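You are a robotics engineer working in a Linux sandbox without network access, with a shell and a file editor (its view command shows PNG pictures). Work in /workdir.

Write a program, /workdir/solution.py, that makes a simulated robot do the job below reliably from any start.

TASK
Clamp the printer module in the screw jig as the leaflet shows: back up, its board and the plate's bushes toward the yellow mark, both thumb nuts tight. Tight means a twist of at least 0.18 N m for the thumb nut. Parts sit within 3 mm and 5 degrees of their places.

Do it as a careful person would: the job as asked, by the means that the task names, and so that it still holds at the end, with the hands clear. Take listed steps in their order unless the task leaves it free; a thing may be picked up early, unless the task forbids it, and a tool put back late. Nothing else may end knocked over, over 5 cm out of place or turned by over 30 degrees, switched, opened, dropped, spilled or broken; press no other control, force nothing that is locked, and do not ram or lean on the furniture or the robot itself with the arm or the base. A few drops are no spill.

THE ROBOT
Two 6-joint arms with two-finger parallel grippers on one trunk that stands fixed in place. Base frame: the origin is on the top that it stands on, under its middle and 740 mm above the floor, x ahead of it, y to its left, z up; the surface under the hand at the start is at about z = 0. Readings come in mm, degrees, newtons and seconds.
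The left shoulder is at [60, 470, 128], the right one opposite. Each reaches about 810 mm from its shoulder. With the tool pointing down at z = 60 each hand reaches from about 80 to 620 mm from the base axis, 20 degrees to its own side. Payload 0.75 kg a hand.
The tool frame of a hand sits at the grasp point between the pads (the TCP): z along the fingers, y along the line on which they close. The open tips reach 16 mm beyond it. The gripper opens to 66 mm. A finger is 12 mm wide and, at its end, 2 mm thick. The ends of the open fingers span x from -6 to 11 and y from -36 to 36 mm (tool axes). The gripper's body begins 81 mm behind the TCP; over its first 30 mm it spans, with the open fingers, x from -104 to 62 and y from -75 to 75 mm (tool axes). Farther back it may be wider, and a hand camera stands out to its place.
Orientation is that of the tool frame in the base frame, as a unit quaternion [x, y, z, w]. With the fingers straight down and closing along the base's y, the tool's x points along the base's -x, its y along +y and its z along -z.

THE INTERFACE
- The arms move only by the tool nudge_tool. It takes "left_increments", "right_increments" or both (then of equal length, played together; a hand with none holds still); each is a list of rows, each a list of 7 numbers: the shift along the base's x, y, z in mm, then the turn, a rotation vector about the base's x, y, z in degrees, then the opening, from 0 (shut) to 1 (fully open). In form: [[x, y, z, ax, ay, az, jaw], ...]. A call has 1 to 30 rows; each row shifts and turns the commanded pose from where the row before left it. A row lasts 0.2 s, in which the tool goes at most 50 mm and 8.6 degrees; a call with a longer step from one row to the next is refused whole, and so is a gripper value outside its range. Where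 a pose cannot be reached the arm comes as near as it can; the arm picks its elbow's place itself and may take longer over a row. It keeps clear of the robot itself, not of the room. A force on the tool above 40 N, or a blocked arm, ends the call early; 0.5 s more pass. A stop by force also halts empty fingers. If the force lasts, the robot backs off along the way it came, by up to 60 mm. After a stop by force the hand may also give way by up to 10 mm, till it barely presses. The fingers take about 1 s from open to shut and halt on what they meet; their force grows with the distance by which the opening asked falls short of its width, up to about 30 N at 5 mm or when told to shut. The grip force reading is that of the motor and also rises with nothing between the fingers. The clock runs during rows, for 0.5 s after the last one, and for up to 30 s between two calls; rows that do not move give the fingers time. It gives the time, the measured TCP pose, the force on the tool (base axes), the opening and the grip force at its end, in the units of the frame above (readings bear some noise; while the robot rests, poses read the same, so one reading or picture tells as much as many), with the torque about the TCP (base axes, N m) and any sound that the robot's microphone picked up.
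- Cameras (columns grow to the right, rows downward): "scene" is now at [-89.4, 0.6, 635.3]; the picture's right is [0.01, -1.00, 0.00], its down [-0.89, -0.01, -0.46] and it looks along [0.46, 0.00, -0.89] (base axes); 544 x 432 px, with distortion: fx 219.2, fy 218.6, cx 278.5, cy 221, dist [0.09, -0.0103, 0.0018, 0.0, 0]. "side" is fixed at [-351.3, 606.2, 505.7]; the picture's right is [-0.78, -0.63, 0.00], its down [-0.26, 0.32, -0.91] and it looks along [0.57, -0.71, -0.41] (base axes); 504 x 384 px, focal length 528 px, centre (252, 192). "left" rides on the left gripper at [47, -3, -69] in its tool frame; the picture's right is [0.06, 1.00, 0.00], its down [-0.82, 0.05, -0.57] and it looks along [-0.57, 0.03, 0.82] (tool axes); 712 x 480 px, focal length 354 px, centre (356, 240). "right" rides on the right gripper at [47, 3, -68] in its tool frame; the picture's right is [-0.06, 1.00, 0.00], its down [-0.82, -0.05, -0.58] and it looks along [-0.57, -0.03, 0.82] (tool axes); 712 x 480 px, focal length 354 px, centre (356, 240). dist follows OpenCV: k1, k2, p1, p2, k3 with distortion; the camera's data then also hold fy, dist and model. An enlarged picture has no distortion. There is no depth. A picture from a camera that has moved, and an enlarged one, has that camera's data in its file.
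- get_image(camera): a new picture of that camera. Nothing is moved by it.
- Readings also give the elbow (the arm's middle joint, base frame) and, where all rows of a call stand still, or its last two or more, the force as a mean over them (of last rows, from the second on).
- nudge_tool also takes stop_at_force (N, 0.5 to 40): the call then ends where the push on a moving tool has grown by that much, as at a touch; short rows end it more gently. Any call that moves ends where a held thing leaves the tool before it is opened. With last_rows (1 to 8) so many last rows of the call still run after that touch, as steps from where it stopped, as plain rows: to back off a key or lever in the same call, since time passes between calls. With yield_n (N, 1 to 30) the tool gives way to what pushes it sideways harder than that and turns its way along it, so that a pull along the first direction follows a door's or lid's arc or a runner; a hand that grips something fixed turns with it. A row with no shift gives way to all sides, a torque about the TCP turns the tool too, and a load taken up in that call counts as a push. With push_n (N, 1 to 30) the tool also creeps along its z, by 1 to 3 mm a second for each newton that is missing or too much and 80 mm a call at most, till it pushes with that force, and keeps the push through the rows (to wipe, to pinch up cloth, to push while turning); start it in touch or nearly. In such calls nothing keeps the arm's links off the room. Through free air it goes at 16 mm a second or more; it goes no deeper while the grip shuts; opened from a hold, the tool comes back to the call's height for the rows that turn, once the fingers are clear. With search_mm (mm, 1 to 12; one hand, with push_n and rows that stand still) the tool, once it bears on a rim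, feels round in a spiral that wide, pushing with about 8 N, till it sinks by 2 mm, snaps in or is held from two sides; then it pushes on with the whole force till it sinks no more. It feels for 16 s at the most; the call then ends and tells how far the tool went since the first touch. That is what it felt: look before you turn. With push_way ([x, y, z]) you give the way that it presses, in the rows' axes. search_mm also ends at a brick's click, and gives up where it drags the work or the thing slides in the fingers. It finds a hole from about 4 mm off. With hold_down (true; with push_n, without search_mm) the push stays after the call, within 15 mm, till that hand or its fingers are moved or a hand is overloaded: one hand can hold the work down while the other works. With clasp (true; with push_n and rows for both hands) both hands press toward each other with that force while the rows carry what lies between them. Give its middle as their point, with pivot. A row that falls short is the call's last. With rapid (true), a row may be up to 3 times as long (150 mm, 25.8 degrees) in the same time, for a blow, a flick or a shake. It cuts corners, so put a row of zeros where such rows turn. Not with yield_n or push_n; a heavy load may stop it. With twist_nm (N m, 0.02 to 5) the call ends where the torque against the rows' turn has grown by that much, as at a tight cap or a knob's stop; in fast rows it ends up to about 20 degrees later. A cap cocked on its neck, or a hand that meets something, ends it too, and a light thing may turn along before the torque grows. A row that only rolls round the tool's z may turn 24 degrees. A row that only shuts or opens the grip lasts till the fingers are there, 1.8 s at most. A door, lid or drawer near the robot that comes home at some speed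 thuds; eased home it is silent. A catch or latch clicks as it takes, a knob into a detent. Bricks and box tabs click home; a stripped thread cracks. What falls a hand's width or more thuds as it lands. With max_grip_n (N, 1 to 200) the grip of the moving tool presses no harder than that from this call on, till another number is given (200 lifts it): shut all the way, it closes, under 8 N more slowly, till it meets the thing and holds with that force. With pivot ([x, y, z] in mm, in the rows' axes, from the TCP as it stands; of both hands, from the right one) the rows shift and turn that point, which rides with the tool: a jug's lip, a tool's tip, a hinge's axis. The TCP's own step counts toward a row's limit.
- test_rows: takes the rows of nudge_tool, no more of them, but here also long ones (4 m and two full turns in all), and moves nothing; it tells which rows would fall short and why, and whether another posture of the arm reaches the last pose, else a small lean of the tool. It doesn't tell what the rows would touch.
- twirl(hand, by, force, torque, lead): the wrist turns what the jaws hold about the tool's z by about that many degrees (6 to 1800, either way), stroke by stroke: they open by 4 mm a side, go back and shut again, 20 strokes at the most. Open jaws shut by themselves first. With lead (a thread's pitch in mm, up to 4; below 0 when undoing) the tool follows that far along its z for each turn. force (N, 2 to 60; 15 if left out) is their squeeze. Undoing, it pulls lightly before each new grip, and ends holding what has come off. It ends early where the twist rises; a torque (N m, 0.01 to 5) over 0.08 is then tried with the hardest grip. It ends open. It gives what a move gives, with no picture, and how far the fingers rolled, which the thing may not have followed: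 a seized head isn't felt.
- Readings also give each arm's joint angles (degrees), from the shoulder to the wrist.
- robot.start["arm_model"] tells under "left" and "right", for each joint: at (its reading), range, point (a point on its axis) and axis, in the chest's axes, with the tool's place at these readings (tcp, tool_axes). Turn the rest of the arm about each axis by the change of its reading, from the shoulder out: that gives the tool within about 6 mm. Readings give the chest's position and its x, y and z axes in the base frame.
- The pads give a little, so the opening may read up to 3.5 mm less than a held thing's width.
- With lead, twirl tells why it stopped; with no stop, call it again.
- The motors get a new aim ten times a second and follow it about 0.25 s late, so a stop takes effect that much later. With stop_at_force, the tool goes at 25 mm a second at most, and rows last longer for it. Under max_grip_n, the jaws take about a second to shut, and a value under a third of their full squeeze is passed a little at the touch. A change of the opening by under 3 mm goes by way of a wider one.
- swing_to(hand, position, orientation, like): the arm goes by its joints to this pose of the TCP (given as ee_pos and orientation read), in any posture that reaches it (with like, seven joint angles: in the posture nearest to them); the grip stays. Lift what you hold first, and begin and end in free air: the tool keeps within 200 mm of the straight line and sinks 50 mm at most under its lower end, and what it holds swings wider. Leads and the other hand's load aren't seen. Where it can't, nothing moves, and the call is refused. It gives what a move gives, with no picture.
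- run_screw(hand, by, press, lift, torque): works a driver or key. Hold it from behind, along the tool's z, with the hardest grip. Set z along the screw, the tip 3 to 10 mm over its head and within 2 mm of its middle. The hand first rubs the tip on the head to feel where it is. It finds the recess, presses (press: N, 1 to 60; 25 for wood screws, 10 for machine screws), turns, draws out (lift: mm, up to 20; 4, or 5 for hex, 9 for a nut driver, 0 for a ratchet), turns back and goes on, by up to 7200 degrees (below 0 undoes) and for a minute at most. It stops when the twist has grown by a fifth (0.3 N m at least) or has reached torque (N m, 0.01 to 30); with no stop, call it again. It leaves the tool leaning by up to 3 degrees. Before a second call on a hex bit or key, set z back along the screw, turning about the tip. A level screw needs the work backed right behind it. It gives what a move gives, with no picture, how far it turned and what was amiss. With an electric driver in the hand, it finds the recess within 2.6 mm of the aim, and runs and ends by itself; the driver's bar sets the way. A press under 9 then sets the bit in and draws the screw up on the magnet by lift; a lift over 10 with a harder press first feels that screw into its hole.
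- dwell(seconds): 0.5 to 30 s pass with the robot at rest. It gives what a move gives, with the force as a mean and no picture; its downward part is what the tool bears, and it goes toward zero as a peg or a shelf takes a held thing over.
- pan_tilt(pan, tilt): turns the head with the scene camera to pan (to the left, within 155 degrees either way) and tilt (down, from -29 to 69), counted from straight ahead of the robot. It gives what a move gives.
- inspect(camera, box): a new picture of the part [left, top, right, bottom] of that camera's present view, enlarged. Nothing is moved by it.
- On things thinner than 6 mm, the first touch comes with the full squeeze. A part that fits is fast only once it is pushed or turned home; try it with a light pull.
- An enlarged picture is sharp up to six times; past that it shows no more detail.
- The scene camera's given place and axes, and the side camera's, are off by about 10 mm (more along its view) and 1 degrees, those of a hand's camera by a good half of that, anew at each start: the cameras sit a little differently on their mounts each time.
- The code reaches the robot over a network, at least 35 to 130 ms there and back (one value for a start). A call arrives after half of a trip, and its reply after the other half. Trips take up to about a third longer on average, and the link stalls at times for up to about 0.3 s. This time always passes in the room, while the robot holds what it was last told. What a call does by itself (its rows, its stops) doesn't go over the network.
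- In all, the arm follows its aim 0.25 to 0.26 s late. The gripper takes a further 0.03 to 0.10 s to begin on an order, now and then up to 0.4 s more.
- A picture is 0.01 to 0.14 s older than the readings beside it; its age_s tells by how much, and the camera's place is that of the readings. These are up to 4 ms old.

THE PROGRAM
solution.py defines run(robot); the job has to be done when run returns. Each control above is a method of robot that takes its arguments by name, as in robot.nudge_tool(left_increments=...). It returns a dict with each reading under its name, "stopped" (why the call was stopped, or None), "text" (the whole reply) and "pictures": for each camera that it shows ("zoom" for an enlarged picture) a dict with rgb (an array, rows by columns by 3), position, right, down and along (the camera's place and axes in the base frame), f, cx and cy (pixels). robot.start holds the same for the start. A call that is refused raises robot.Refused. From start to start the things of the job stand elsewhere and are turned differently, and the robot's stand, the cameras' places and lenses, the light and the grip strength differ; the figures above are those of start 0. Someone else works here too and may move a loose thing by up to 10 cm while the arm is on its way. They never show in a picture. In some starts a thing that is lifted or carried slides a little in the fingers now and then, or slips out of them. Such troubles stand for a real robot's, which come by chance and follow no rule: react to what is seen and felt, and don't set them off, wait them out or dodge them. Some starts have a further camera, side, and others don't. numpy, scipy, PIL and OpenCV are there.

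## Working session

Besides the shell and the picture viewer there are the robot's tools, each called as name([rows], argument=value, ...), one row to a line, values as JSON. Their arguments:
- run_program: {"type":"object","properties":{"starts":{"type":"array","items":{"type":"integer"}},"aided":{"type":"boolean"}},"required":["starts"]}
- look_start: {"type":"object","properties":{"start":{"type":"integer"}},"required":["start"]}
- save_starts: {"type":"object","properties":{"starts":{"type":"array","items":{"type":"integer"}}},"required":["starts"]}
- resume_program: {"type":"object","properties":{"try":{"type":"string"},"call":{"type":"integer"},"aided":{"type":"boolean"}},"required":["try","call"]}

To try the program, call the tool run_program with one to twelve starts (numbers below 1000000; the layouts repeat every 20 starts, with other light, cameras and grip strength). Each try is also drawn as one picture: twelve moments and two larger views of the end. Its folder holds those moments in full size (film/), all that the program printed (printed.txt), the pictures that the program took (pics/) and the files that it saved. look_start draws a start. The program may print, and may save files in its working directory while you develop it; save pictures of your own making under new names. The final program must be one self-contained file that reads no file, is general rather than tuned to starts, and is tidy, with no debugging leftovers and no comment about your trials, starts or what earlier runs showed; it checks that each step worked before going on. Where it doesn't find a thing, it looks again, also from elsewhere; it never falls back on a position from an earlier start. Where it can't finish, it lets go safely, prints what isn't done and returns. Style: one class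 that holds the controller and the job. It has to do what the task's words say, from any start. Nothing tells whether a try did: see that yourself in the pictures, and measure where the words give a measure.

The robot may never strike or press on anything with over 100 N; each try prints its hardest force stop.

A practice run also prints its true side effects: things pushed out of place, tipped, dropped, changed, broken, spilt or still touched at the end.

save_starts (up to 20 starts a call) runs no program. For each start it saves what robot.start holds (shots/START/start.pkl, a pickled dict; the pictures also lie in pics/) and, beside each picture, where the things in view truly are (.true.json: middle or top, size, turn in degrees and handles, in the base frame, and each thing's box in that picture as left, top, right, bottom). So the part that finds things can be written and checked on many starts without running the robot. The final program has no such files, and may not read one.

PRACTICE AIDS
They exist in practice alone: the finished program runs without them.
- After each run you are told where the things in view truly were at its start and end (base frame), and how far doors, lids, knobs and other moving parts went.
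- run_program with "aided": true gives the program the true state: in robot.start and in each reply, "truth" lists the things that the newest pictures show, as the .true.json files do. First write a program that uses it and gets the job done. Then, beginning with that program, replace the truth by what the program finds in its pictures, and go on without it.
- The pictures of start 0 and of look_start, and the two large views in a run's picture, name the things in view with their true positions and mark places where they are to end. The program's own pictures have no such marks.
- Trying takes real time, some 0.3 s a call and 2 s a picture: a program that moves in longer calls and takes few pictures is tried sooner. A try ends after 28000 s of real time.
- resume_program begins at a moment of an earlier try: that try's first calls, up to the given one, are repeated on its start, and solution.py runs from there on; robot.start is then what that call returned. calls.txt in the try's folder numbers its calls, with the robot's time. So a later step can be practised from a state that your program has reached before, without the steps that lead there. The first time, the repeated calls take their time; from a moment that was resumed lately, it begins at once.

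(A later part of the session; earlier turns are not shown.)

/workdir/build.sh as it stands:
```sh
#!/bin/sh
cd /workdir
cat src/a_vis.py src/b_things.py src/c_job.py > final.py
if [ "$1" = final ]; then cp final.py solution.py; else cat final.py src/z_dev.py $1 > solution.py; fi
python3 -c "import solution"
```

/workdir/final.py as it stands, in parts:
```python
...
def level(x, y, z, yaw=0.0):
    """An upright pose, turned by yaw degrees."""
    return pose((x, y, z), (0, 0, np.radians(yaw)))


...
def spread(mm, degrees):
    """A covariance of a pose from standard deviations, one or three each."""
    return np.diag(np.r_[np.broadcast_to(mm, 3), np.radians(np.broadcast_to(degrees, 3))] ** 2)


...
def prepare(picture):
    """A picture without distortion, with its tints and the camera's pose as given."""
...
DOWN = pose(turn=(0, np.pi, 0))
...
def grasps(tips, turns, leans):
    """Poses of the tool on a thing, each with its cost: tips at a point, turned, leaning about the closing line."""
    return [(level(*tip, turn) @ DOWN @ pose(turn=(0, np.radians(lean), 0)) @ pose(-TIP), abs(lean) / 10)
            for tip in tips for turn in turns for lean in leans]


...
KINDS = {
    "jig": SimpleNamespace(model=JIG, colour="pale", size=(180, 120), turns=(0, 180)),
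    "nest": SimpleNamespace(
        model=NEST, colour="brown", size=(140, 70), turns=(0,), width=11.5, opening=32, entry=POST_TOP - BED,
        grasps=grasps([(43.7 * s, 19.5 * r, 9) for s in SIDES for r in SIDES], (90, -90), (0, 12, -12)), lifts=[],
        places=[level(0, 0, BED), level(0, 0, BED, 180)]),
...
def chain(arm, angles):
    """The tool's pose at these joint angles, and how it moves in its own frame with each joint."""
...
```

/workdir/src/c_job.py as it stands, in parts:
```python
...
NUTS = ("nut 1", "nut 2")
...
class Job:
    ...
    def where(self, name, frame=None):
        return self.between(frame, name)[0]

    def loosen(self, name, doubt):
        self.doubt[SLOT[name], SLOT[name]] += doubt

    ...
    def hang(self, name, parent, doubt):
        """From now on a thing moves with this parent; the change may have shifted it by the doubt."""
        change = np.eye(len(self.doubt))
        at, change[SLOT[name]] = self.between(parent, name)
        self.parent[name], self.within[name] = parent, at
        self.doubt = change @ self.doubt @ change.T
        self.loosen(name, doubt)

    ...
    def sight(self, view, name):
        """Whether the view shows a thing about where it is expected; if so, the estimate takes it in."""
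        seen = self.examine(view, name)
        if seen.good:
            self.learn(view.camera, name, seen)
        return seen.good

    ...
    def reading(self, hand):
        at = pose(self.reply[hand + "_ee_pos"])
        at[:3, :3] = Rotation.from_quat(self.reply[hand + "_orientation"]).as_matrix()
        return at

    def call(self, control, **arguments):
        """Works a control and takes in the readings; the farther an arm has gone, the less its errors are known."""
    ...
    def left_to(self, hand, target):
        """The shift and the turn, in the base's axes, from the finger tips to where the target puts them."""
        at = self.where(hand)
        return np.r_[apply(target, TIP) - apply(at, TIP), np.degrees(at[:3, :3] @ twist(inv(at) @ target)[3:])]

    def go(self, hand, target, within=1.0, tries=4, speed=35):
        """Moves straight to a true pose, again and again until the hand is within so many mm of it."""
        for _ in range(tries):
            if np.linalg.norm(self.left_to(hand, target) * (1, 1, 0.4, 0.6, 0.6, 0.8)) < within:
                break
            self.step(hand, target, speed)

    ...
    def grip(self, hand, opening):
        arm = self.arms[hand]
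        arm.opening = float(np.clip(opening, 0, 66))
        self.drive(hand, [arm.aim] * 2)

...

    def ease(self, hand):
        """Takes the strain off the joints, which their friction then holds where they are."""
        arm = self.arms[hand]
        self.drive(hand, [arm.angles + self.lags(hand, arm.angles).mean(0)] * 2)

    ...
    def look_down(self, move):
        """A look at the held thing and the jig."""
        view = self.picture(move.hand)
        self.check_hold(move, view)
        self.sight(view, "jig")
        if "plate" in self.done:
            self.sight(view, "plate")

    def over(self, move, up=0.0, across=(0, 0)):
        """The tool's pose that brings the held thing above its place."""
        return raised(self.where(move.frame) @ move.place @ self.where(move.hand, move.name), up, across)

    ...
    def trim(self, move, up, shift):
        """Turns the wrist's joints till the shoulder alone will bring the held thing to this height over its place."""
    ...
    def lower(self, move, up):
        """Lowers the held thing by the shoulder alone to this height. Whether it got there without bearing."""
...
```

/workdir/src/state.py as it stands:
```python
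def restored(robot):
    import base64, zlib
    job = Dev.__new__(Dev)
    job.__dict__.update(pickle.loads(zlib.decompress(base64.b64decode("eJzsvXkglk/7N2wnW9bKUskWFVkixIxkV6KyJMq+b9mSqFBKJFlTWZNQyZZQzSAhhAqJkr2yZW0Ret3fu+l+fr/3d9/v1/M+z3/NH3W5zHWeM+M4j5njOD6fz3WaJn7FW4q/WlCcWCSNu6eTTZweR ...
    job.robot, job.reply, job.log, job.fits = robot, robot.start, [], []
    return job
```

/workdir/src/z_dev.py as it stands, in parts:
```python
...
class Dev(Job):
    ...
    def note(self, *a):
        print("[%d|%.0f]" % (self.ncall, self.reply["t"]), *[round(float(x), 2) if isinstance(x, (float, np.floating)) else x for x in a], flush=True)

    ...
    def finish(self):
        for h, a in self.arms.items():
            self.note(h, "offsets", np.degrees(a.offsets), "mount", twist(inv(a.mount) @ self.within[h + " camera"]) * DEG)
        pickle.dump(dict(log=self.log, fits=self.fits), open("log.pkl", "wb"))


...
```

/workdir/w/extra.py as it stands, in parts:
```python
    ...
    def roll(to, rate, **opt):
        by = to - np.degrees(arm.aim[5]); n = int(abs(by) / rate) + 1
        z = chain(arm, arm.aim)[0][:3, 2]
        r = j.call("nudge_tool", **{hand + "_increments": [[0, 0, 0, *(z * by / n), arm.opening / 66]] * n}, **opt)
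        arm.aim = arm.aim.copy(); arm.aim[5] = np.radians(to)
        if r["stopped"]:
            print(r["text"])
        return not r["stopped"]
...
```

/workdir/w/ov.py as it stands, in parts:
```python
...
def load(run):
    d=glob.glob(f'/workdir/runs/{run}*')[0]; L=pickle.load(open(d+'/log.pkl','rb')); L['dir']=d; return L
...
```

```bash
cd /workdir; grep -v "^       \[" runs/010_start0/printed.txt | cut -c1-900 | head -90
```

```text
[{'name': 'module nest', 'centre': [265.0, 10.0, 23.0], 'size': [140.0, 70.0, 21.0], 'yaw': -90.0, 'tilt': 0, 'foot_top_z': [12.0, 33.0]}, {'name': 'bare printer module', 'centre': [268.0, 10.0, 33.0], 'size': [71.0, 62.0, 32.0], 'yaw': 90.0, 'tilt': 180, 'foot_top_z': [17.0, 49.0]}, {'name': 'guide plate', 'centre': [272.0, 10.0, 60.0], 'size': [140.0, 47.0, 22.0], 'yaw': -90.0, 'tilt': 0, 'foot_top_z': [49.0, 71.0]}, {'name': 'thumb nut', 'centre': [115.0, -110.0, 8.0], 'size': [28.0, 28.0, 16.0], 'yaw': 167.0, 'tilt': 0, 'foot_top_z': [0.0, 16.0]}, {'name': 'thumb nut', 'centre': [265.0, -48.0, 69.0], 'size': [28.0, 28.0, 16.0], 'yaw': -45.0, 'tilt': 0, 'foot_top_z': [61.0, 77.0]}, {'name': 'screw jig leaflet', 'centre': [531.0, 17.0, 133.0], 'size': [420.0, 193.0, 265.0], 'yaw': -91.0, 'tilt': 0, 'foot_top_z': [0.0, 265.0]}, {'name': 'top case', 'centre': [265.0, 500.0, 16.0], 'size'
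[155|212] start tcp [57.16 -0.6  78.48] q7 60.7 lag [-0.08  0.41  0.51 -0.32 -0.83 -0.21] F [-1.2, -1.4, -2.6] T [0.33, 0.0, -0.02] w 26.3 29.9
[157|214] stroke 0 tcp [55.69  0.27 78.4 ] q7 150.5 lag [-0.65 -0.32  1.69  1.11 -1.87 -0.5 ] F [-0.6, -3.0, -7.6] T [0.46, -0.02, 0.06] w 26.3 29.3
[159|215] eased tcp [56.58  0.3  85.25] q7 151.3 lag [-0.37 -1.87  1.43  1.07 -2.86 -0.83] F [-4.2, -14.4, -19.0] T [0.2, -0.11, 0.08] w 26.2 29.6
[160|216] grip right 38 -> 38.4 0.1
[160|216] open tcp [54.44 -0.46 87.43] q7 151.3 lag [-0.62 -1.76  1.7   1.21 -2.81 -0.77] F [1.4, 1.4, -4.1] T [0.01, 0.09, -0.04] w 38.4 0.1
[161|220] back tcp [ 52.21   0.03 103.51] q7 -149.0 lag [-0.37 -1.02  3.66  0.45 -4.95 -1.05] F [-1.0, -3.9, 1.5] T [-0.24, 0.15, -0.06] w 38.4 0.1
[162|222] grip right 0 -> 0.3 22.0
[162|222] shut tcp [ 51.82   0.14 103.31] q7 -149.6 lag [-0.39 -1.09  3.74  0.47 -4.93 -0.45] F [-1.2, -2.9, 1.8] T [-0.25, 0.13, -0.05] w 0.3 22.0
[163|227] stroke 1 tcp [52.64  0.66 98.57] q7 150.9 lag [-0.67 -0.71  2.18  1.39 -3.06 -0.85] F [0.2, -1.4, 0.2] T [-0.21, 0.12, -0.02] w 0.3 22.3
[165|229] grip right 38 -> 38.1 0.0
[165|229] open tcp [52.23  0.68 98.59] q7 150.9 lag [-0.65 -0.68  2.15  1.31 -2.91 -0.92] F [0.7, 1.5, 0.0] T [-0.11, -0.04, 0.02] w 38.1 0.0
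[166|232] back tcp [ 52.25   0.32 103.44] q7 -148.5 lag [-0.44 -1.01  3.64  0.69 -4.89 -1.53] F [0.3, -2.8, 0.6] T [-0.07, 0.09, -0.05] w 38.1 0.1
[167|234] grip right 0 -> 0.1 24.0
[167|234] shut tcp [ 51.88   0.13 103.12] q7 -148.8 lag [-0.52 -1.02  3.58  0.79 -4.75 -1.24] F [-0.5, -0.9, 2.4] T [-0.17, 0.13, -0.08] w 0.1 24.0
[168|240] stroke 2 tcp [53.33  0.15 96.87] q7 150.9 lag [-0.67 -0.7   1.84  1.36 -2.83 -0.89] F [-1.1, -1.6, 0.0] T [-0.16, 0.19, -0.02] w 0.1 23.2
[170|241] grip right 38 -> 37.9 0.0
[170|241] open tcp [52.82  0.07 97.4 ] q7 151.1 lag [-0.67 -0.67  1.89  1.28 -2.78 -1.11] F [-2.8, -8.5, -3.3] T [0.22, -0.17, 0.03] w 37.9 0.0
[171|245] back tcp [ 51.7    1.06 103.15] q7 -148.5 lag [-0.25 -1.17  3.85  0.37 -4.91 -1.49] F [1.1, 1.6, 2.5] T [-0.23, 0.21, -0.03] w 37.9 0.0
[172|246] grip right 0 -> 0.3 23.6
[172|246] shut tcp [ 51.57   0.63 102.93] q7 -148.9 lag [-0.48 -1.23  3.9   0.78 -5.   -1.07] F [-4.0, -8.5, -1.2] T [0.29, -0.08, -0.04] w 0.3 23.6
[173|252] stroke 3 tcp [52.44  0.38 98.29] q7 150.7 lag [-0.68 -0.63  2.    1.32 -2.8  -0.71] F [-2.9, -8.7, -2.9] T [0.27, -0.06, 0.03] w 0.3 23.7
[175|253] grip right 38 -> 38.0 0.1
[175|253] open tcp [52.53  0.58 98.39] q7 151.1 lag [-0.65 -0.63  2.03  1.31 -2.85 -1.08] F [0.2, 1.7, 0.8] T [-0.14, -0.03, 0.01] w 38.0 0.1
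[176|257] back tcp [ 51.17   0.65 103.13] q7 -148.3 lag [-0.49 -1.21  3.9   0.77 -4.9  -1.7 ] F [-1.4, -5.2, -0.9] T [0.18, -0.05, -0.01] w 38.0 0.0
[177|258] grip right 0 -> 0.0 23.3
[177|258] shut tcp [ 50.89   0.67 102.63] q7 -148.7 lag [-0.52 -1.15  3.71  0.8  -4.58 -1.25] F [2.3, 4.2, 3.5] T [-0.23, 0.15, -0.09] w 0.0 23.3
[178|264] stroke 4 tcp [52.74  0.28 96.99] q7 150.8 lag [-0.67 -0.63  1.75  1.32 -2.56 -0.82] F [-3.1, -8.7, -4.5] T [0.26, -0.05, 0.02] w 0.0 23.7
[180|266] grip right 38 -> 37.8 0.1
[180|266] open tcp [52.23  0.3  97.92] q7 151.1 lag [-0.67 -0.59  1.86  1.24 -2.58 -1.11] F [-3.4, -9.7, -3.2] T [0.22, -0.18, 0.05] w 37.8 0.1
[181|269] back tcp [ 51.06   0.47 103.08] q7 -148.7 lag [-0.46 -1.07  3.68  0.63 -4.61 -1.3 ] F [1.1, 0.7, 1.8] T [-0.03, 0.08, -0.04] w 37.8 0.1
[182|271] grip right 0 -> 0.1 23.2
[182|271] shut tcp [ 50.92   0.25 102.98] q7 -148.7 lag [-0.63 -1.1   3.7   0.96 -4.64 -1.28] F [-1.2, -6.7, 0.0] T [0.29, -0.04, -0.05] w 0.1 23.2
[183|277] stroke 5 tcp [52.94  0.39 95.89] q7 151.1 lag [-0.65 -0.67  1.6   1.33 -2.38 -1.14] F [-1.3, -4.5, -3.1] T [0.09, 0.03, -0.01] w 0.1 23.3
[185|278] grip right 38 -> 38.2 0.0
[185|278] open tcp [52.43  0.48 97.6 ] q7 151.4 lag [-0.66 -0.7   1.98  1.31 -2.75 -1.43] F [-4.2, -7.5, -3.5] T [0.16, -0.18, 0.05] w 38.2 0.0
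[186|282] back tcp [ 51.48   0.73 103.31] q7 -148.2 lag [-0.5  -1.22  3.95  0.85 -5.03 -1.82] F [0.3, -2.8, 1.1] T [-0.12, 0.14, -0.03] w 38.2 0.0
[187|283] grip right 0 -> 0.4 23.3
[187|283] shut tcp [ 51.     0.86 102.81] q7 -148.6 lag [-0.52 -1.21  3.84  0.87 -4.74 -1.4 ] F [2.1, 4.7, 3.9] T [-0.21, 0.15, -0.05] w 0.4 23.3
[188|289] stroke 6 tcp [53.13  0.67 97.39] q7 151.2 lag [-0.61 -0.59  1.76  1.32 -2.63 -1.23] F [-2.7, -9.7, -3.7] T [0.25, -0.09, 0.04] w 0.4 24.1
[190|290] grip right 38 -> 38.1 0.1
[190|290] open tcp [52.86  0.67 97.85] q7 151.5 lag [-0.68 -0.58  1.83  1.46 -2.66 -1.49] F [-0.6, -3.7, -1.4] T [-0.06, 0.08, -0.02] w 38.1 0.1
[191|294] back tcp [ 52.21   0.72 103.67] q7 -147.9 lag [-0.5  -0.91  3.52  0.94 -4.69 -2.13] F [0.2, -2.3, 2.0] T [-0.18, 0.2, -0.08] w 38.1 0.0
[192|295] grip right 0 -> 0.0 23.2
[192|295] shut tcp [ 51.73   0.53 103.35] q7 -148.1 lag [-0.58 -0.93  3.49  1.04 -4.55 -1.88] F [0.2, -1.4, 2.1] T [-0.23, 0.19, -0.08] w 0.0 23.2
[193|301] stroke 7 tcp [52.95 -0.02 96.58] q7 151.5 lag [-0.71 -0.54  1.53  1.36 -2.35 -1.53] F [-2.2, -7.6, -4.2] T [0.27, -0.1, 0.02] w 0.0 23.9
[195|303] grip right 38 -> 37.8 0.1
[195|303] open tcp [52.24 -0.01 97.79] q7 151.8 lag [-0.74 -0.62  1.89  1.34 -2.66 -1.77] F [-2.6, -8.5, -3.4] T [0.2, -0.18, 0.05] w 37.8 0.1
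[196|306] back tcp [ 50.89   0.96 103.52] q7 -148.0 lag [-0.51 -1.23  4.    0.85 -4.92 -1.98] F [2.1, 4.1, 3.8] T [-0.2, 0.13, -0.03] w 37.8 0.1
[197|308] grip right 0 -> 0.2 23.3
[197|308] shut tcp [ 50.21   1.19 103.02] q7 -148.5 lag [-0.53 -1.26  3.97  0.88 -4.67 -1.52] F [1.7, 4.9, 3.0] T [-0.2, 0.17, -0.12] w 0.2 23.3
[198|313] stroke 8 tcp [52.98  0.68 96.94] q7 151.7 lag [-0.69 -0.54  1.58  1.5  -2.36 -1.7 ] F [-2.4, -8.9, -2.8] T [0.27, -0.05, 0.05] w 0.2 23.1
[200|315] grip right 38 -> 38.0 0.1
[200|315] open tcp [52.49  0.59 97.84] q7 152.0 lag [-0.74 -0.51  1.71  1.53 -2.43 -1.99] F [-3.2, -8.5, -3.8] T [0.24, -0.21, 0.04] w 38.0 0.1
[201|318] back tcp [ 50.87   0.55 103.24] q7 -147.7 lag [-0.51 -1.27  4.03  0.76 -5.   -2.3 ] F [1.0, 0.3, 3.2] T [-0.18, 0.15, -0.05] w 38.0 0.1
[202|320] grip right 0 -> 0.1 23.5
[202|320] shut tcp [ 50.49   0.78 102.54] q7 -148.1 lag [-0.52 -1.26  3.88  0.79 -4.67 -1.86] F [2.5, 5.1, 3.3] T [-0.17, 0.14, -0.09] w 0.1 23.5
[203|326] stroke 9 tcp [52.85  0.49 96.49] q7 151.7 lag [-0.65 -0.62  1.63  1.35 -2.39 -1.72] F [-2.7, -7.2, -3.5] T [0.21, -0.01, 0.06] w 0.1 23.4
[205|327] grip right 38 -> 38.0 0.0
[205|327] open tcp [52.46  0.39 97.38] q7 152.2 lag [-0.7  -0.58  1.74  1.38 -2.46 -2.16] F [-3.3, -8.1, -4.2] T [0.25, -0.18, 0.06] w 38.0 0.0
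[206|331] back tcp [ 51.8    0.82 103.18] q7 -147.7 lag [-0.5  -1.14  3.8   0.93 -4.91 -2.33] F [0.6, 0.7, 3.1] T [-0.23, 0.18, -0.06] w 38.0 0.1
[207|332] grip right 0 -> 0.2 23.2
[207|332] shut tcp [ 51.01   0.65 103.09] q7 -148.1 lag [-0.57 -1.14  3.79  0.95 -4.72 -1.94] F [-0.1, -0.4, 2.7] T [-0.19, 0.16, -0.1] w 0.2 23.2
[208|338] stroke 10 tcp [52.34  0.4  97.51] q7 151.7 lag [-0.66 -0.55  1.72  1.27 -2.4  -1.7 ] F [-0.3, -1.3, -0.9] T [-0.21, 0.15, 0.0] w 0.2 23.1
[210|340] grip right 38 -> 37.9 0.0
[210|340] open tcp [51.67  0.11 97.77] q7 152.1 lag [-0.79 -0.6   1.85  1.42 -2.45 -2.09] F [-2.0, -3.4, -2.1] T [0.09, -0.11, 0.03] w 37.9 0.0
[211|343] back tcp [ 51.22   0.76 101.19] q7 -147.7 lag [-0.55 -1.22  3.54  0.95 -4.41 -2.32] F [2.2, 3.6, 2.4] T [-0.16, 0.16, -0.04] w 37.9 0.0
[212|345] grip right 0 -> 0.0 23.9
[212|345] shut tcp [ 51.33   0.65 100.97] q7 -147.9 lag [-0.59 -1.25  3.55  1.03 -4.47 -2.12] F [1.4, 2.2, 2.0] T [-0.13, 0.07, -0.01] w 0.0 23.9
[213|350] stroke 11 tcp [52.97 -0.1  95.37] q7 151.8 lag [-0.73 -0.53  1.27  1.4  -2.02 -1.76] F [-2.3, -7.3, -3.4] T [0.26, -0.1, 0.05] w 0.0 23.3
[215|352] grip right 38 -> 38.1 0.1
[215|352] open tcp [52.36 -0.21 97.48] q7 152.2 lag [-0.77 -0.54  1.7   1.38 -2.46 -2.15] F [-2.6, -7.6, -3.1] T [0.26, -0.16, 0.03] w 38.1 0.1
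[216|356] back tcp [ 51.27   1.36 102.02] q7 -147.7 lag [-0.59 -1.06  3.44  1.21 -4.25 -2.31] F [0.2, -1.3, 0.7] T [0.16, 0.03, -0.02] w 38.1 0.0
[217|357] grip right 0 -> 0.0 23.6
[217|357] shut tcp [ 50.76   0.26 102.14] q7 -147.8 lag [-0.7  -1.11  3.54  1.12 -4.38 -2.24] F [-1.3, -2.8, -1.1] T [0.08, -0.1, 0.0] w 0.0 23.6
[218|359] dwell tcp [ 50.86   0.26 102.04] q7 -147.8 lag [-0.69 -1.09  3.5   1.13 -4.35 -2.24] F [-0.9, -3.2, 0.0] T [0.03, -0.11, 0.01] w 0.0 23.6
[219|360] more tcp [ 51.34   0.15 101.17] q7 -147.4 lag [-0.64 -1.1   3.34  1.03 -4.28 -2.55] F [2.5, 6.4, 3.7] T [-0.24, 0.15, 0.01] w 0.0 23.7
[221|361] more tcp [ 51.35   0.15 101.05] q7 -146.2 lag [-0.67 -1.11  3.32  1.09 -4.25 -3.82] F [-2.4, -5.5, -0.9] T [0.19, -0.06, 0.08] w 0.0 23.5
[222|362] more tcp [ 51.36   0.16 101.15] q7 -145.5 lag [-0.67 -1.02  3.2   1.1  -4.1  -4.53] F [-2.4, -5.4, 0.0] T [0.19, -0.06, 0.03] w 0.0 23.4
[223|364] more tcp [ 51.25   0.26 101.16] q7 -144.3 lag [-0.65 -1.09  3.32  1.07 -4.22 -5.69] F [-1.8, -4.7, -0.4] T [0.2, -0.01, 0.03] w 0.0 23.2
[225|365] more tcp [ 51.24   0.25 101.16] q7 -143.5 lag [-0.64 -1.13  3.38  1.05 -4.29 -6.51] F [-1.4, -4.4, -0.9] T [0.19, -0.06, 0.07] w 0.0 23.8
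[226|366] more tcp [ 51.15   0.25 101.14] q7 -142.6 lag [-0.68 -1.13  3.38  1.12 -4.26 -7.4 ] F [-2.0, -5.3, -0.5] T [0.21, -0.02, 0.06] w 0.0 23.5
[227|367] more tcp [ 51.14   0.26 101.17] q7 -141.4 lag [-0.64 -1.12  3.37  1.03 -4.24 -8.65] F [-2.4, -5.6, -1.9] T [0.18, -0.04, 0.06] w 0.0 23.6
[229|369] more tcp [ 51.05   0.26 101.15] q7 -140.4 lag [-0.67 -1.13  3.38  1.1  -4.24 -9.65] F [-1.0, -3.5, 0.4] T [0.13, 0.04, 0.03] w 0.0 23.6
[230|370] more tcp [ 51.04   0.36 101.26] q7 -139.6 lag [ -0.65  -1.16   3.46   1.08  -4.32 -10.45] F [-2.1, -5.3, -0.5] T [0.21, -0.03, 0.0] w 0.0 24.0
[231|371] more tcp [ 51.03   0.37 101.18] q7 -138.3 lag [ -0.61  -1.16   3.44   0.99  -4.29 -11.68] F [-0.9, -0.1, 0.6] T [0.14, -0.06, 0.07] w 0.0 23.5
[233|373] open tcp [ 51.06   0.36 101.04] q7 -138.2 lag [ -0.68  -1.18   3.44   1.15  -4.3  -11.78] F [-1.4, -1.4, 0.6] T [-0.01, 0.05, 0.01] w 46.0 0.1
[235|374] up tcp [ 50.63   0.84 144.58] q7 -139.1 lag [ -0.72  -1.39  12.14   1.27 -14.84 -10.92] F [-0.2, -0.3, -5.6] T [0.31, -0.06, 0.0] w 46.0 0.0
```

```bash
cd /workdir; grep -n "STOP" runs/010_start0/printed.txt; sed -n '150,166p' runs/010_start0/calls.txt; python3 - <<'EOF'
import pickle, numpy as np
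np.set_printoptions(precision=2, suppress=True, linewidth=200)
L = pickle.load(open("runs/009_start0/log.pkl","rb"))["log"]
for e in L:
    if 146 <= e["n"] <= 154:
        print(e["n"], e["name"], np.array(e["k"].get("right_increments")).sum(0), e["r"]["right_ee_pos"], e["r"]["right_contact_force"], e["r"]["stopped"])
print(L[-5]["r"]["text"])
EOF
ls runs/010_start0 | head -40
```

```text
150 205.2 s nudge_tool
151 206.6 s nudge_tool
152 208.0 s nudge_tool
153 209.4 s nudge_tool
154 210.7 s nudge_tool
155 211.7 s dwell
156 211.8 s get_image
157 214.1 s nudge_tool
158 214.1 s get_image
159 215.1 s nudge_tool
160 216.3 s nudge_tool
161 219.7 s nudge_tool
162 221.5 s nudge_tool
163 227.4 s nudge_tool
164 227.5 s get_image
165 229.1 s nudge_tool
166 232.5 s nudge_tool
146 nudge_tool [ 42.82  -0.6  -11.67  -2.13   0.74  -0.11   0.  ] [271.2, -50.0, 99.9] [-5.6, -11.8, -2.9] None
148 nudge_tool [ -3.21  -0.92 -19.75  -0.41   0.21   0.06   0.  ] [270.6, -49.4, 83.6] [1.4, 2.8, 3.5] None
150 nudge_tool [-0.17 -0.36 -4.4  -0.49  0.22 -0.    0.  ] [270.2, -49.0, 78.7] [-2.8, -8.2, -1.2] None
151 nudge_tool [-0.14 -0.31 -3.48 -0.38  0.18 -0.    0.  ] [270.2, -49.1, 78.7] [-1.6, -2.3, 5.5] None
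152 nudge_tool [-0.14 -0.3  -3.1  -0.34  0.16  0.    0.  ] [270.2, -49.1, 78.8] [-3.6, -7.8, 5.5] None
153 nudge_tool [-0.15 -0.33 -3.18 -0.35  0.16  0.    0.  ] [270.2, -49.1, 78.7] [2.9, 5.6, 17.6] None
154 nudge_tool [ 2.09 -0.61 -3.98  0.49 -0.17  0.11  0.  ] [270.4, -49.0, 77.9] [0.1, 2.1, 19.0] None
t: 344.3
left_ee_pos: [352.2, 370.7, 246.3]
left_orientation: [0.001, 0.999, 0.004, 0.048]
left_contact_force: [0.5, 0.8, 0.2]
left_mean force: [-0.01, -0.27, 0.02]
left_torque: [0.0, 0.04, 0.0]
left_grip_width: 66.1
left_finger_force: 0.0
left_joint angles: [20.3, -12.8, 0.0, 100.7, -2.3, 87.3, 20.2]
left_elbow: [56.1, 472.3, 431.9]
right_ee_pos: [275.3, -53.9, 45.3]
right_orientation: [0.817, 0.575, -0.012, 0.036]
right_contact_force: [-2.4, -5.4, 0.8]
right_mean force: [-3.19, -5.85, 0.3]
right_torque: [0.22, -0.04, 0.09]
right_grip_width: 66.0
right_finger_force: 0.1
right_joint angles: [63.9, 30.0, 0.0, 82.2, -3.1, 71.0, 174.7]
right_elbow: [149.5, -290.5, 357.1]
chest position: [0.0, 0.1, 128.1]
chest axes: [[1.0, 0.0, 0.0], [0.0, 1.0, 0.0], [0.0, 0.0, 1.0]]
head pan, tilt: [-0.1, 60.0]
fingers rolled: 3.0
strokes: 3
calls.txt
film
film.png
pics
printed.txt
solution.py
v156.jpg
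v158.jpg
v164.jpg
v169.jpg
v174.jpg
v179.jpg
v184.jpg
v189.jpg
v194.jpg
v199.jpg
v204.jpg
v209.jpg
v214.jpg
v220.jpg
v224.jpg
v228.jpg
v232.jpg
v234.jpg
v236.jpg
```

View /workdir/runs/010_start0/film.png

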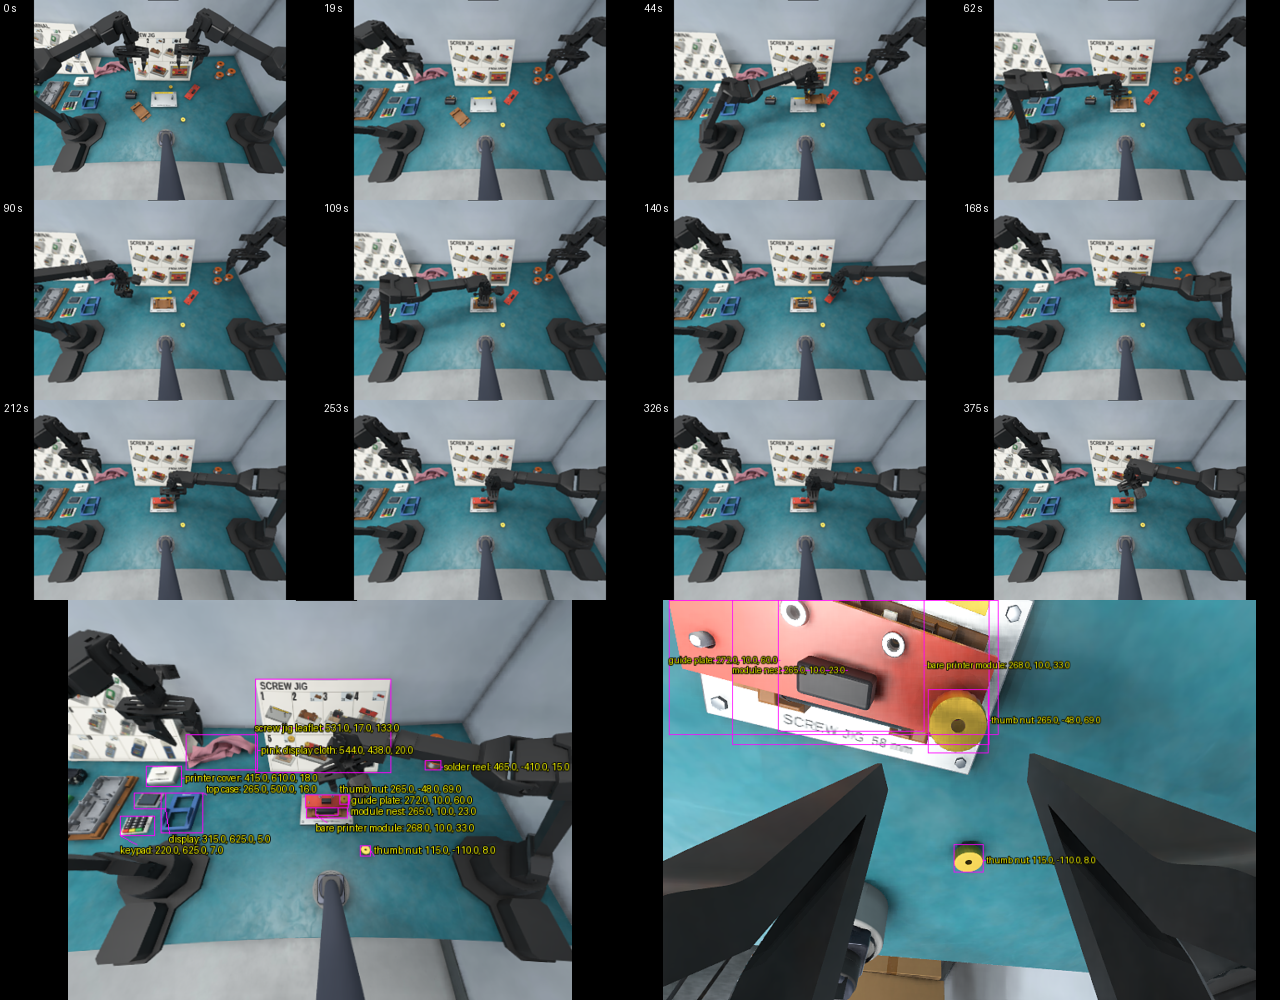

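```bash
cd /workdir; grep -n "STOP" runs/009_start0/printed.txt | cut -c1-400; grep -n "^\[1\(4[6-9]\|5[0-5]\)" runs/009_start0/printed.txt | cut -c1-250; diff <(cut -d' ' -f1,2,4 runs/009_start0/calls.txt) <(cut -d' ' -f1,2,4 runs/010_start0/calls.txt) | head -20; head -30 runs/009_start0/calls.txt | tail -12;  head -30 runs/010_start0/calls.txt | tail -12
```

```text
196:[160|398] STOPPED the arm has no room for the strokes
201:[164|403] STOPPED stopped in row 7 (right hand): the force on the tool passed its limit at 40 N (the readings are from after the stop); the commanded pose is now the measured one
171:[146|202]     step r 39.4 left [ 0.05 -0.12 -1.41 -0.29 -0.05  0.07] lag [-0.06 -0.18 -1.13 -0.09  0.51 -0.16] F [-5.6, -11.8, -2.9]
172:[147|202]   see nut 1 r sup 0.8 n 98 sur 0.26 [ 0.04  0.04 -0.01  0.26 -0.05  0.08] 
173:[147|202]   see jig r sup 0.77 n 48 sur 0.89 [-0.46 -0.12  0.72  0.04  0.15 -0.31] 
174:[147|202]   see plate r sup 0.83 n 234 sur 0.75 [-0.13 -0.17  0.1   0.4   0.03  0.05] 
175:[148|204]     step r 15.1 left [-0.02 -0.17  1.14 -0.01  0.02  0.19] lag [ 0.14 -0.39 -0.1  -0.08 -0.08  0.01] F [1.4, 2.8, 3.5]
176:[149|204]   see nut 1 r sup 0.75 n 96 sur 0.23 [-0.06 -0.02  0.09  0.15 -0.01  0.13] 
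177:[149|204]   see jig r sup 0.94 n 58 sur 0.59 [ 0.03  0.34  0.14  0.09 -0.06 -0.22] 
178:[149|204]   see plate r sup 0.76 n 194 sur 0.65 [-0.02 -0.01 -0.25  0.2   0.23  0.1 ] 
179:[149|204]     trim [ 0.21 -0.05 -3.95 -0.11 -0.02  0.  ] [-0. -0.  0.]
180:[149|204]     lower [-0.21  0.04 10.45  0.11  0.02 -0.02] -0.05 [1.4, 2.8, 3.5]
181:[150|207]     lower [-0.72 -0.16  5.59 -0.2  -0.08 -0.06] -0.05 [-2.8, -8.2, -1.2]
182:[151|208]     lower [-0.64 -0.21  5.59 -0.2  -0.08 -0.06] 0.39 [-1.6, -2.3, 5.5]
183:[152|209]     lower [-0.61 -0.25  5.68 -0.26 -0.17  0.06] 0.71 [-3.6, -7.8, 5.5]
184:[153|211]     lower [-0.61 -0.25  5.58 -0.26 -0.18 -0.06] 1.09 [2.9, 5.6, 17.6]
185:[154|212]     step r 3.6 left [ 0.26 -0.53 -2.77  0.17 -0.01 -0.04] lag [-0.18  0.73  0.54 -0.06 -0.92 -0.26] F [0.1, 2.1, 19.0]
186:[154|212]     lower [-0.57  0.04  4.77 -0.1  -0.14  0.04] 1.08 [0.1, 2.1, 19.0]
187:[154|212] checkpoint nut
188:[154|212] nut at [-0.57  0.04  4.77 -0.1  -0.14  0.04]
189:[155|212]   see nut 1 r sup 0.82 n 101 sur 1.56 [ 0.34  0.75  0.73  0.18 -0.06  0.02] 
190:[155|212]   see jig r sup 0.99 n 64 sur 0.59 [ 0.23  0.18  0.16  0.09 -0.13 -0.13] 
191:[155|212]   see plate r sup 0.79 n 168 sur 0.5 [-0.05 -0.09  0.14 -0.01  0.19  0.15] 
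10c10
< 10 11.3 inspect
---
> 10 11.2 inspect
12c12
< 12 13.1 get_image
---
> 12 13.0 get_image
16c16
< 16 17.1 get_image
---
> 16 17.0 get_image
18,164c18,236
< 18 19.0 get_image
< 19 23.3 nudge_tool
< 20 23.4 get_image
< 21 25.4 nudge_tool
< 22 26.6 nudge_tool
< 23 26.7 get_image
< 24 28.4 nudge_tool
19 23.3 s nudge_tool
20 23.4 s get_image
21 25.4 s nudge_tool
22 26.6 s nudge_tool
23 26.7 s get_image
24 28.4 s nudge_tool
25 28.5 s get_image
26 29.9 s nudge_tool
27 31.8 s nudge_tool
28 32.7 s nudge_tool
29 34.1 s nudge_tool
30 36.0 s nudge_tool
19 23.2 s nudge_tool
20 23.3 s get_image
21 25.3 s nudge_tool
22 26.5 s nudge_tool
23 26.6 s get_image
24 28.3 s nudge_tool
25 28.3 s get_image
26 29.8 s nudge_tool
27 31.6 s nudge_tool
28 32.6 s nudge_tool
29 34.0 s nudge_tool
30 35.8 s nudge_tool
```

```bash
cd /workdir; python3 - <<'EOF'
import re
s = open("src/c_job.py").read()
s = s.replace('''    def ease(self, hand):''', '''    def roll(self, hand, to, pace, **options):
        """Rolls the hand about its z, by so many degrees a row, to this joint reading. Whether it got there."""
        arm = self.arms[hand]
        by = to - np.degrees(arm.aim[5])
        rows = int(abs(by) / pace) + 1
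        row = [0, 0, 0, *chain(arm, arm.aim)[0][:3, 2] * by / rows, arm.opening / 66]
        stopped = self.call("nudge_tool", **{hand + "_increments": [row] * rows}, **options)["stopped"]
        arm.aim = arm.angles if stopped else np.r_[arm.aim[:5], np.radians(to)]
        return not stopped

    def ease(self, hand):''')
open("src/c_job.py", "w").write(s)
EOF
cat > src/x2.py <<'EOF'

def run(robot):
    j = restored(robot); hand = "right"; arm = j.arms[hand]
    name = [n for n in NUTS if j.parent[n] == hand][0]
    arm.aim = np.array(AIM)
    j.call("dwell", seconds=0.5)
    at = j.where(name, "jig")
    move = SimpleNamespace(hand=hand, name=name, frame="jig", place=level(58, 0, 55.5, np.degrees(np.arctan2(at[1, 0], at[0, 0]))), grasp=KINDS["nut"].grasps[0][0])
    def tell(tag, pic=False):
        r = j.reply
        t = j.where(hand, "jig")
        j.note(tag, "tcp", t[:3, 3], "tilt", np.degrees(t[:2, 2]), "q7 %.1f" % np.degrees(arm.angles[5]), "lag", np.degrees(arm.aim - arm.angles), "F", r[hand + "_contact_force"], "T", r[hand + "_torque"], "w", arm.width, r[hand + "_finger_force"])
        if pic:
            j.ncall += 1
            p = robot.get_image(camera=hand)
            v = prepare(p["pictures"][hand]); v.camera = hand + " camera"; v.n = j.ncall
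            cv2.imwrite("v%03d.jpg" % j.ncall, np.asarray(p["pictures"][hand]["rgb"])[..., ::-1])
            print("      ", [(t["name"][:9], t.get("centre"), t.get("yaw"), t.get("tilt")) for t in p["truth"] if ("nut" in t["name"] or "plate" in t["name"]) and t["centre"][2] > 30])
            j.sight(v, "jig"); j.sight(v, "plate"); j.loosen(name, spread(0.5, 0.5)); j.sight(v, name)
            t = j.where(hand, "jig")
            print("       tcp", t[:3, 3], "tilt", np.degrees(t[:2, 2]), "nut", j.where(name, "jig")[:3, 3], "in hand", j.where(name, hand)[:3, 3])
    tell("start", True)
    j.go(hand, j.over(move, 11.5), 1.6, 3, 15); j.look_down(move)
    j.trim(move, 6.5, (0, 0)); j.lower(move, 3)
    tell("bearing", True)
    for n in range(12):
        ok = j.roll(hand, 150, 12, twist_nm=0.25)
        tell("stroke %d" % n, True)
        if not ok:
            print(j.reply["text"])
            break
        j.ease(hand); tell("eased")
        j.hang(name, "jig", spread(0.3, 0.3))
        j.grip(hand, 40); tell("open")
        j.roll(hand, -150, 22); tell("back", True)
        t = j.where(hand, "jig")
        target = j.where("jig") @ level(58, 0, j.where(name, "jig")[2, 3] + 20, np.degrees(np.arctan2(t[1, 0], t[0, 0])) + 180) @ DOWN
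        print("       left", j.left_to(hand, target))
        j.go(hand, target, 2.0, 2, 10)
        j.ease(hand)
        j.grip(hand, 0); j.hang(name, hand, spread(0.3, 0.3)); tell("shut")
    j.call("dwell", seconds=1); tell("dwell")
    for n in range(10):
        j.roll(hand, np.degrees(arm.aim[5]) + 1, 12); j.call("dwell", seconds=0.5)
        tell("more", n % 3 == 0)
        if abs(j.reply[hand + "_torque"][2]) > 0.6:
            break
    j.ease(hand)
    j.grip(hand, 48); tell("open", True)
    j.call("nudge_tool", **{hand + "_increments": [[0, 0, 10, 0, 0, 0, 0.7]] * 6}); tell("up", True)
    j.finish()
EOF
python3 - <<'EOF' > src/aim.py
import pickle
L = pickle.load(open("/workdir/runs/009_start0/log.pkl","rb"))["log"]
print("\nAIM =", [e for e in L if e["n"] == 148][0]["aim"].tolist())
EOF
cat src/state.py src/aim.py src/x2.py > w/extra.py; ./build.sh w/extra.py
```

```text
(no output)
```

resume_program(try="009_start0", call=149, aided=true)

```text
start 0: the program ran to its end; ended at 379 s after 118 calls; force stops 0; side effects: none; picture: runs/011_start0/film.png
truly, at the start (base frame, mm): module nest middle [175.0, 164.0, 11.0], turned -137.0 degrees; bare printer module middle [300.0, 241.0, 16.0], turned 87.0 degrees; guide plate middle [329.0, -197.0, 11.0], turned -39.0 degrees; thumb nut middle [115.0, -110.0, 8.0], turned 167.0 degrees; thumb nut middle [367.0, -41.0, 8.0], turned 12.0 degrees; screw jig leaflet middle [531.0, 17.0, 133.0], turned -91.0 degrees; solder reel middle [465.0, -410.0, 15.0], turned 130.0 degrees; top case middle [265.0, 500.0, 16.0], turned -88.0 degrees; pink display cloth middle [544.0, 438.0, 20.0]
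truly, at the end (base frame, mm): module nest middle [265.0, 10.0, 23.0], turned -90.0 degrees; bare printer module middle [268.0, 10.0, 33.0], turned 90.0 degrees; guide plate middle [272.0, 10.0, 60.0], turned -90.0 degrees; thumb nut middle [115.0, -110.0, 8.0], turned 167.0 degrees; thumb nut middle [265.0, -48.0, 63.0], turned 140.0 degrees; screw jig leaflet middle [531.0, 17.0, 133.0], turned -91.0 degrees; top case middle [265.0, 500.0, 16.0], turned -88.0 degrees; pink display cloth middle [544.0, 438.0, 20.0]; printer cover middle [415.0, 610.0, 18.0], turned -86.0 degrees; display middle [315.0, 625.0, 5.0], turned -93.0 degrees; keypad middle [220.0, 625.0, 7.0], turned -85.0 degrees; solder reel middle [465.0, -410.0, 15.0], turned 130.0 degrees
 [0.76 0.13] nut [57.54  0.22 54.44] in hand [-2.34  0.32 20.58]
[262|369] more tcp [59.54 -0.82 75.04] tilt [0.8  0.09] q7 2.3 lag [-0.14  0.06 -0.12  0.25  0.1   1.99] F [-0.6, -1.9, -0.5] T [-0.05, -0.08, 0.3] w 26.6 30.0
[264|371] more tcp [59.57 -0.94 75.1 ] tilt [0.9  0.19] q7 3.9 lag [-0.2   0.05 -0.08  0.39  0.03  1.39] F [2.1, 1.1, 0.7] T [-0.14, 0.11, 0.22] w 26.6 29.7
[266|373] more tcp [59.56 -0.94 75.1 ] tilt [0.92 0.17] q7 4.6 lag [-0.2   0.02 -0.05  0.38 -0.02  1.73] F [-0.4, -1.5, 0.1] T [-0.06, -0.05, 0.32] w 26.6 29.8
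       [('guide pla', [272.0, 10.0, 60.0], -90.0, 0), ('thumb nut', [265.0, -48.0, 63.0], 140.0, 0)]
[267|373]   see jig r sup 0.83 n 165 sur 0.58 [ 0.17 -0.1   0.03 -0.07  0.2   0.14] 
[267|373]   see plate r sup 0.76 n 120 sur 0.51 [-0.14 -0.01  0.14  0.21 -0.04 -0.05] 
[267|373]   see nut 1 r sup 0.77 n 91 sur 0.36 [ 0.09 -0.25 -0.03 -0.05 -0.22  0.01] 
       tcp [59.5  -0.9  75.11] tilt [0.92 0.17] nut [57.51  0.29 54.49] in hand [-2.56  0.32 20.59]
[269|376] grip right 48 -> 48.1 0.1
[269|376] open tcp [59.25 -0.5  77.87] tilt [0.64 0.43] q7 4.0 lag [-0.01 -1.08 -0.59  0.19  0.21  0.48] F [1.5, 2.4, -3.2] T [-0.12, 0.12, -0.05] w 48.1 0.1
       [('guide pla', [272.0, 10.0, 60.0], -90.0, 0), ('thumb nut', [265.0, -48.0, 63.0], 140.0, 0)]
[270|376]   see jig r sup 0.91 n 157 sur 0.74 [ 0.27  0.12 -0.06 -0.08  0.27  0.12] 
[270|376]   see plate r sup 0.78 n 218 sur 0.69 [-0.09  0.14 -0.07  0.3  -0.07 -0.13] 
[270|376]   see nut 1 r sup 0.41 n 57 sur 1.98 [-0.42  1.37 -0.65 -0.33  0.05  0.06] BAD
       tcp [59.08 -0.61 78.01] tilt [0.61 0.44] nut [56.96  0.65 57.42] in hand [-2.56  0.32 20.58]
[271|378] up tcp [ 54.86   0.18 135.15] tilt [0.63 0.26] q7 2.7 lag [ -0.09   0.69   7.78   0.01 -10.01   1.8 ] F [-0.9, -0.3, -6.7] T [0.19, -0.2, 0.03] w 46.0 0.0
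       [('guide pla', [272.0, 10.0, 60.0], -90.0, 0), ('thumb nut', [265.0, -48.0, 63.0], 140.0, 0)]
[272|378]   see jig r sup 0.88 n 148 sur 0.81 [-0.78 -0.19 -0.01 -0.01  0.23  0.18] 
[272|378]   see plate r sup 0.84 n 120 sur 0.66 [-0.36  0.05 -0.19  0.06 -0.01 -0.14] 
[272|378]   see nut 1 r sup 0.03 n 3 sur 0.18 [ 0.13 -0.06  0.08  0.03  0.04 -0.01] BAD
       tcp [ 55.47   0.38 135.17] tilt [0.72 0.22] nut [ 53.37   1.51 114.55] in hand [-2.56  0.32 20.59]
[272|378] left offsets [-1.55 -0.62  1.1   2.41  3.06 -1.14] mount [ 1.26  3.13 11.33  0.18  0.69 -0.03]
[272|378] right offsets [-1.09 -1.07  1.04  5.16 -1.02  2.34] mount [ 0.97 -3.74  0.76 -0.02  0.15  0.35]
```

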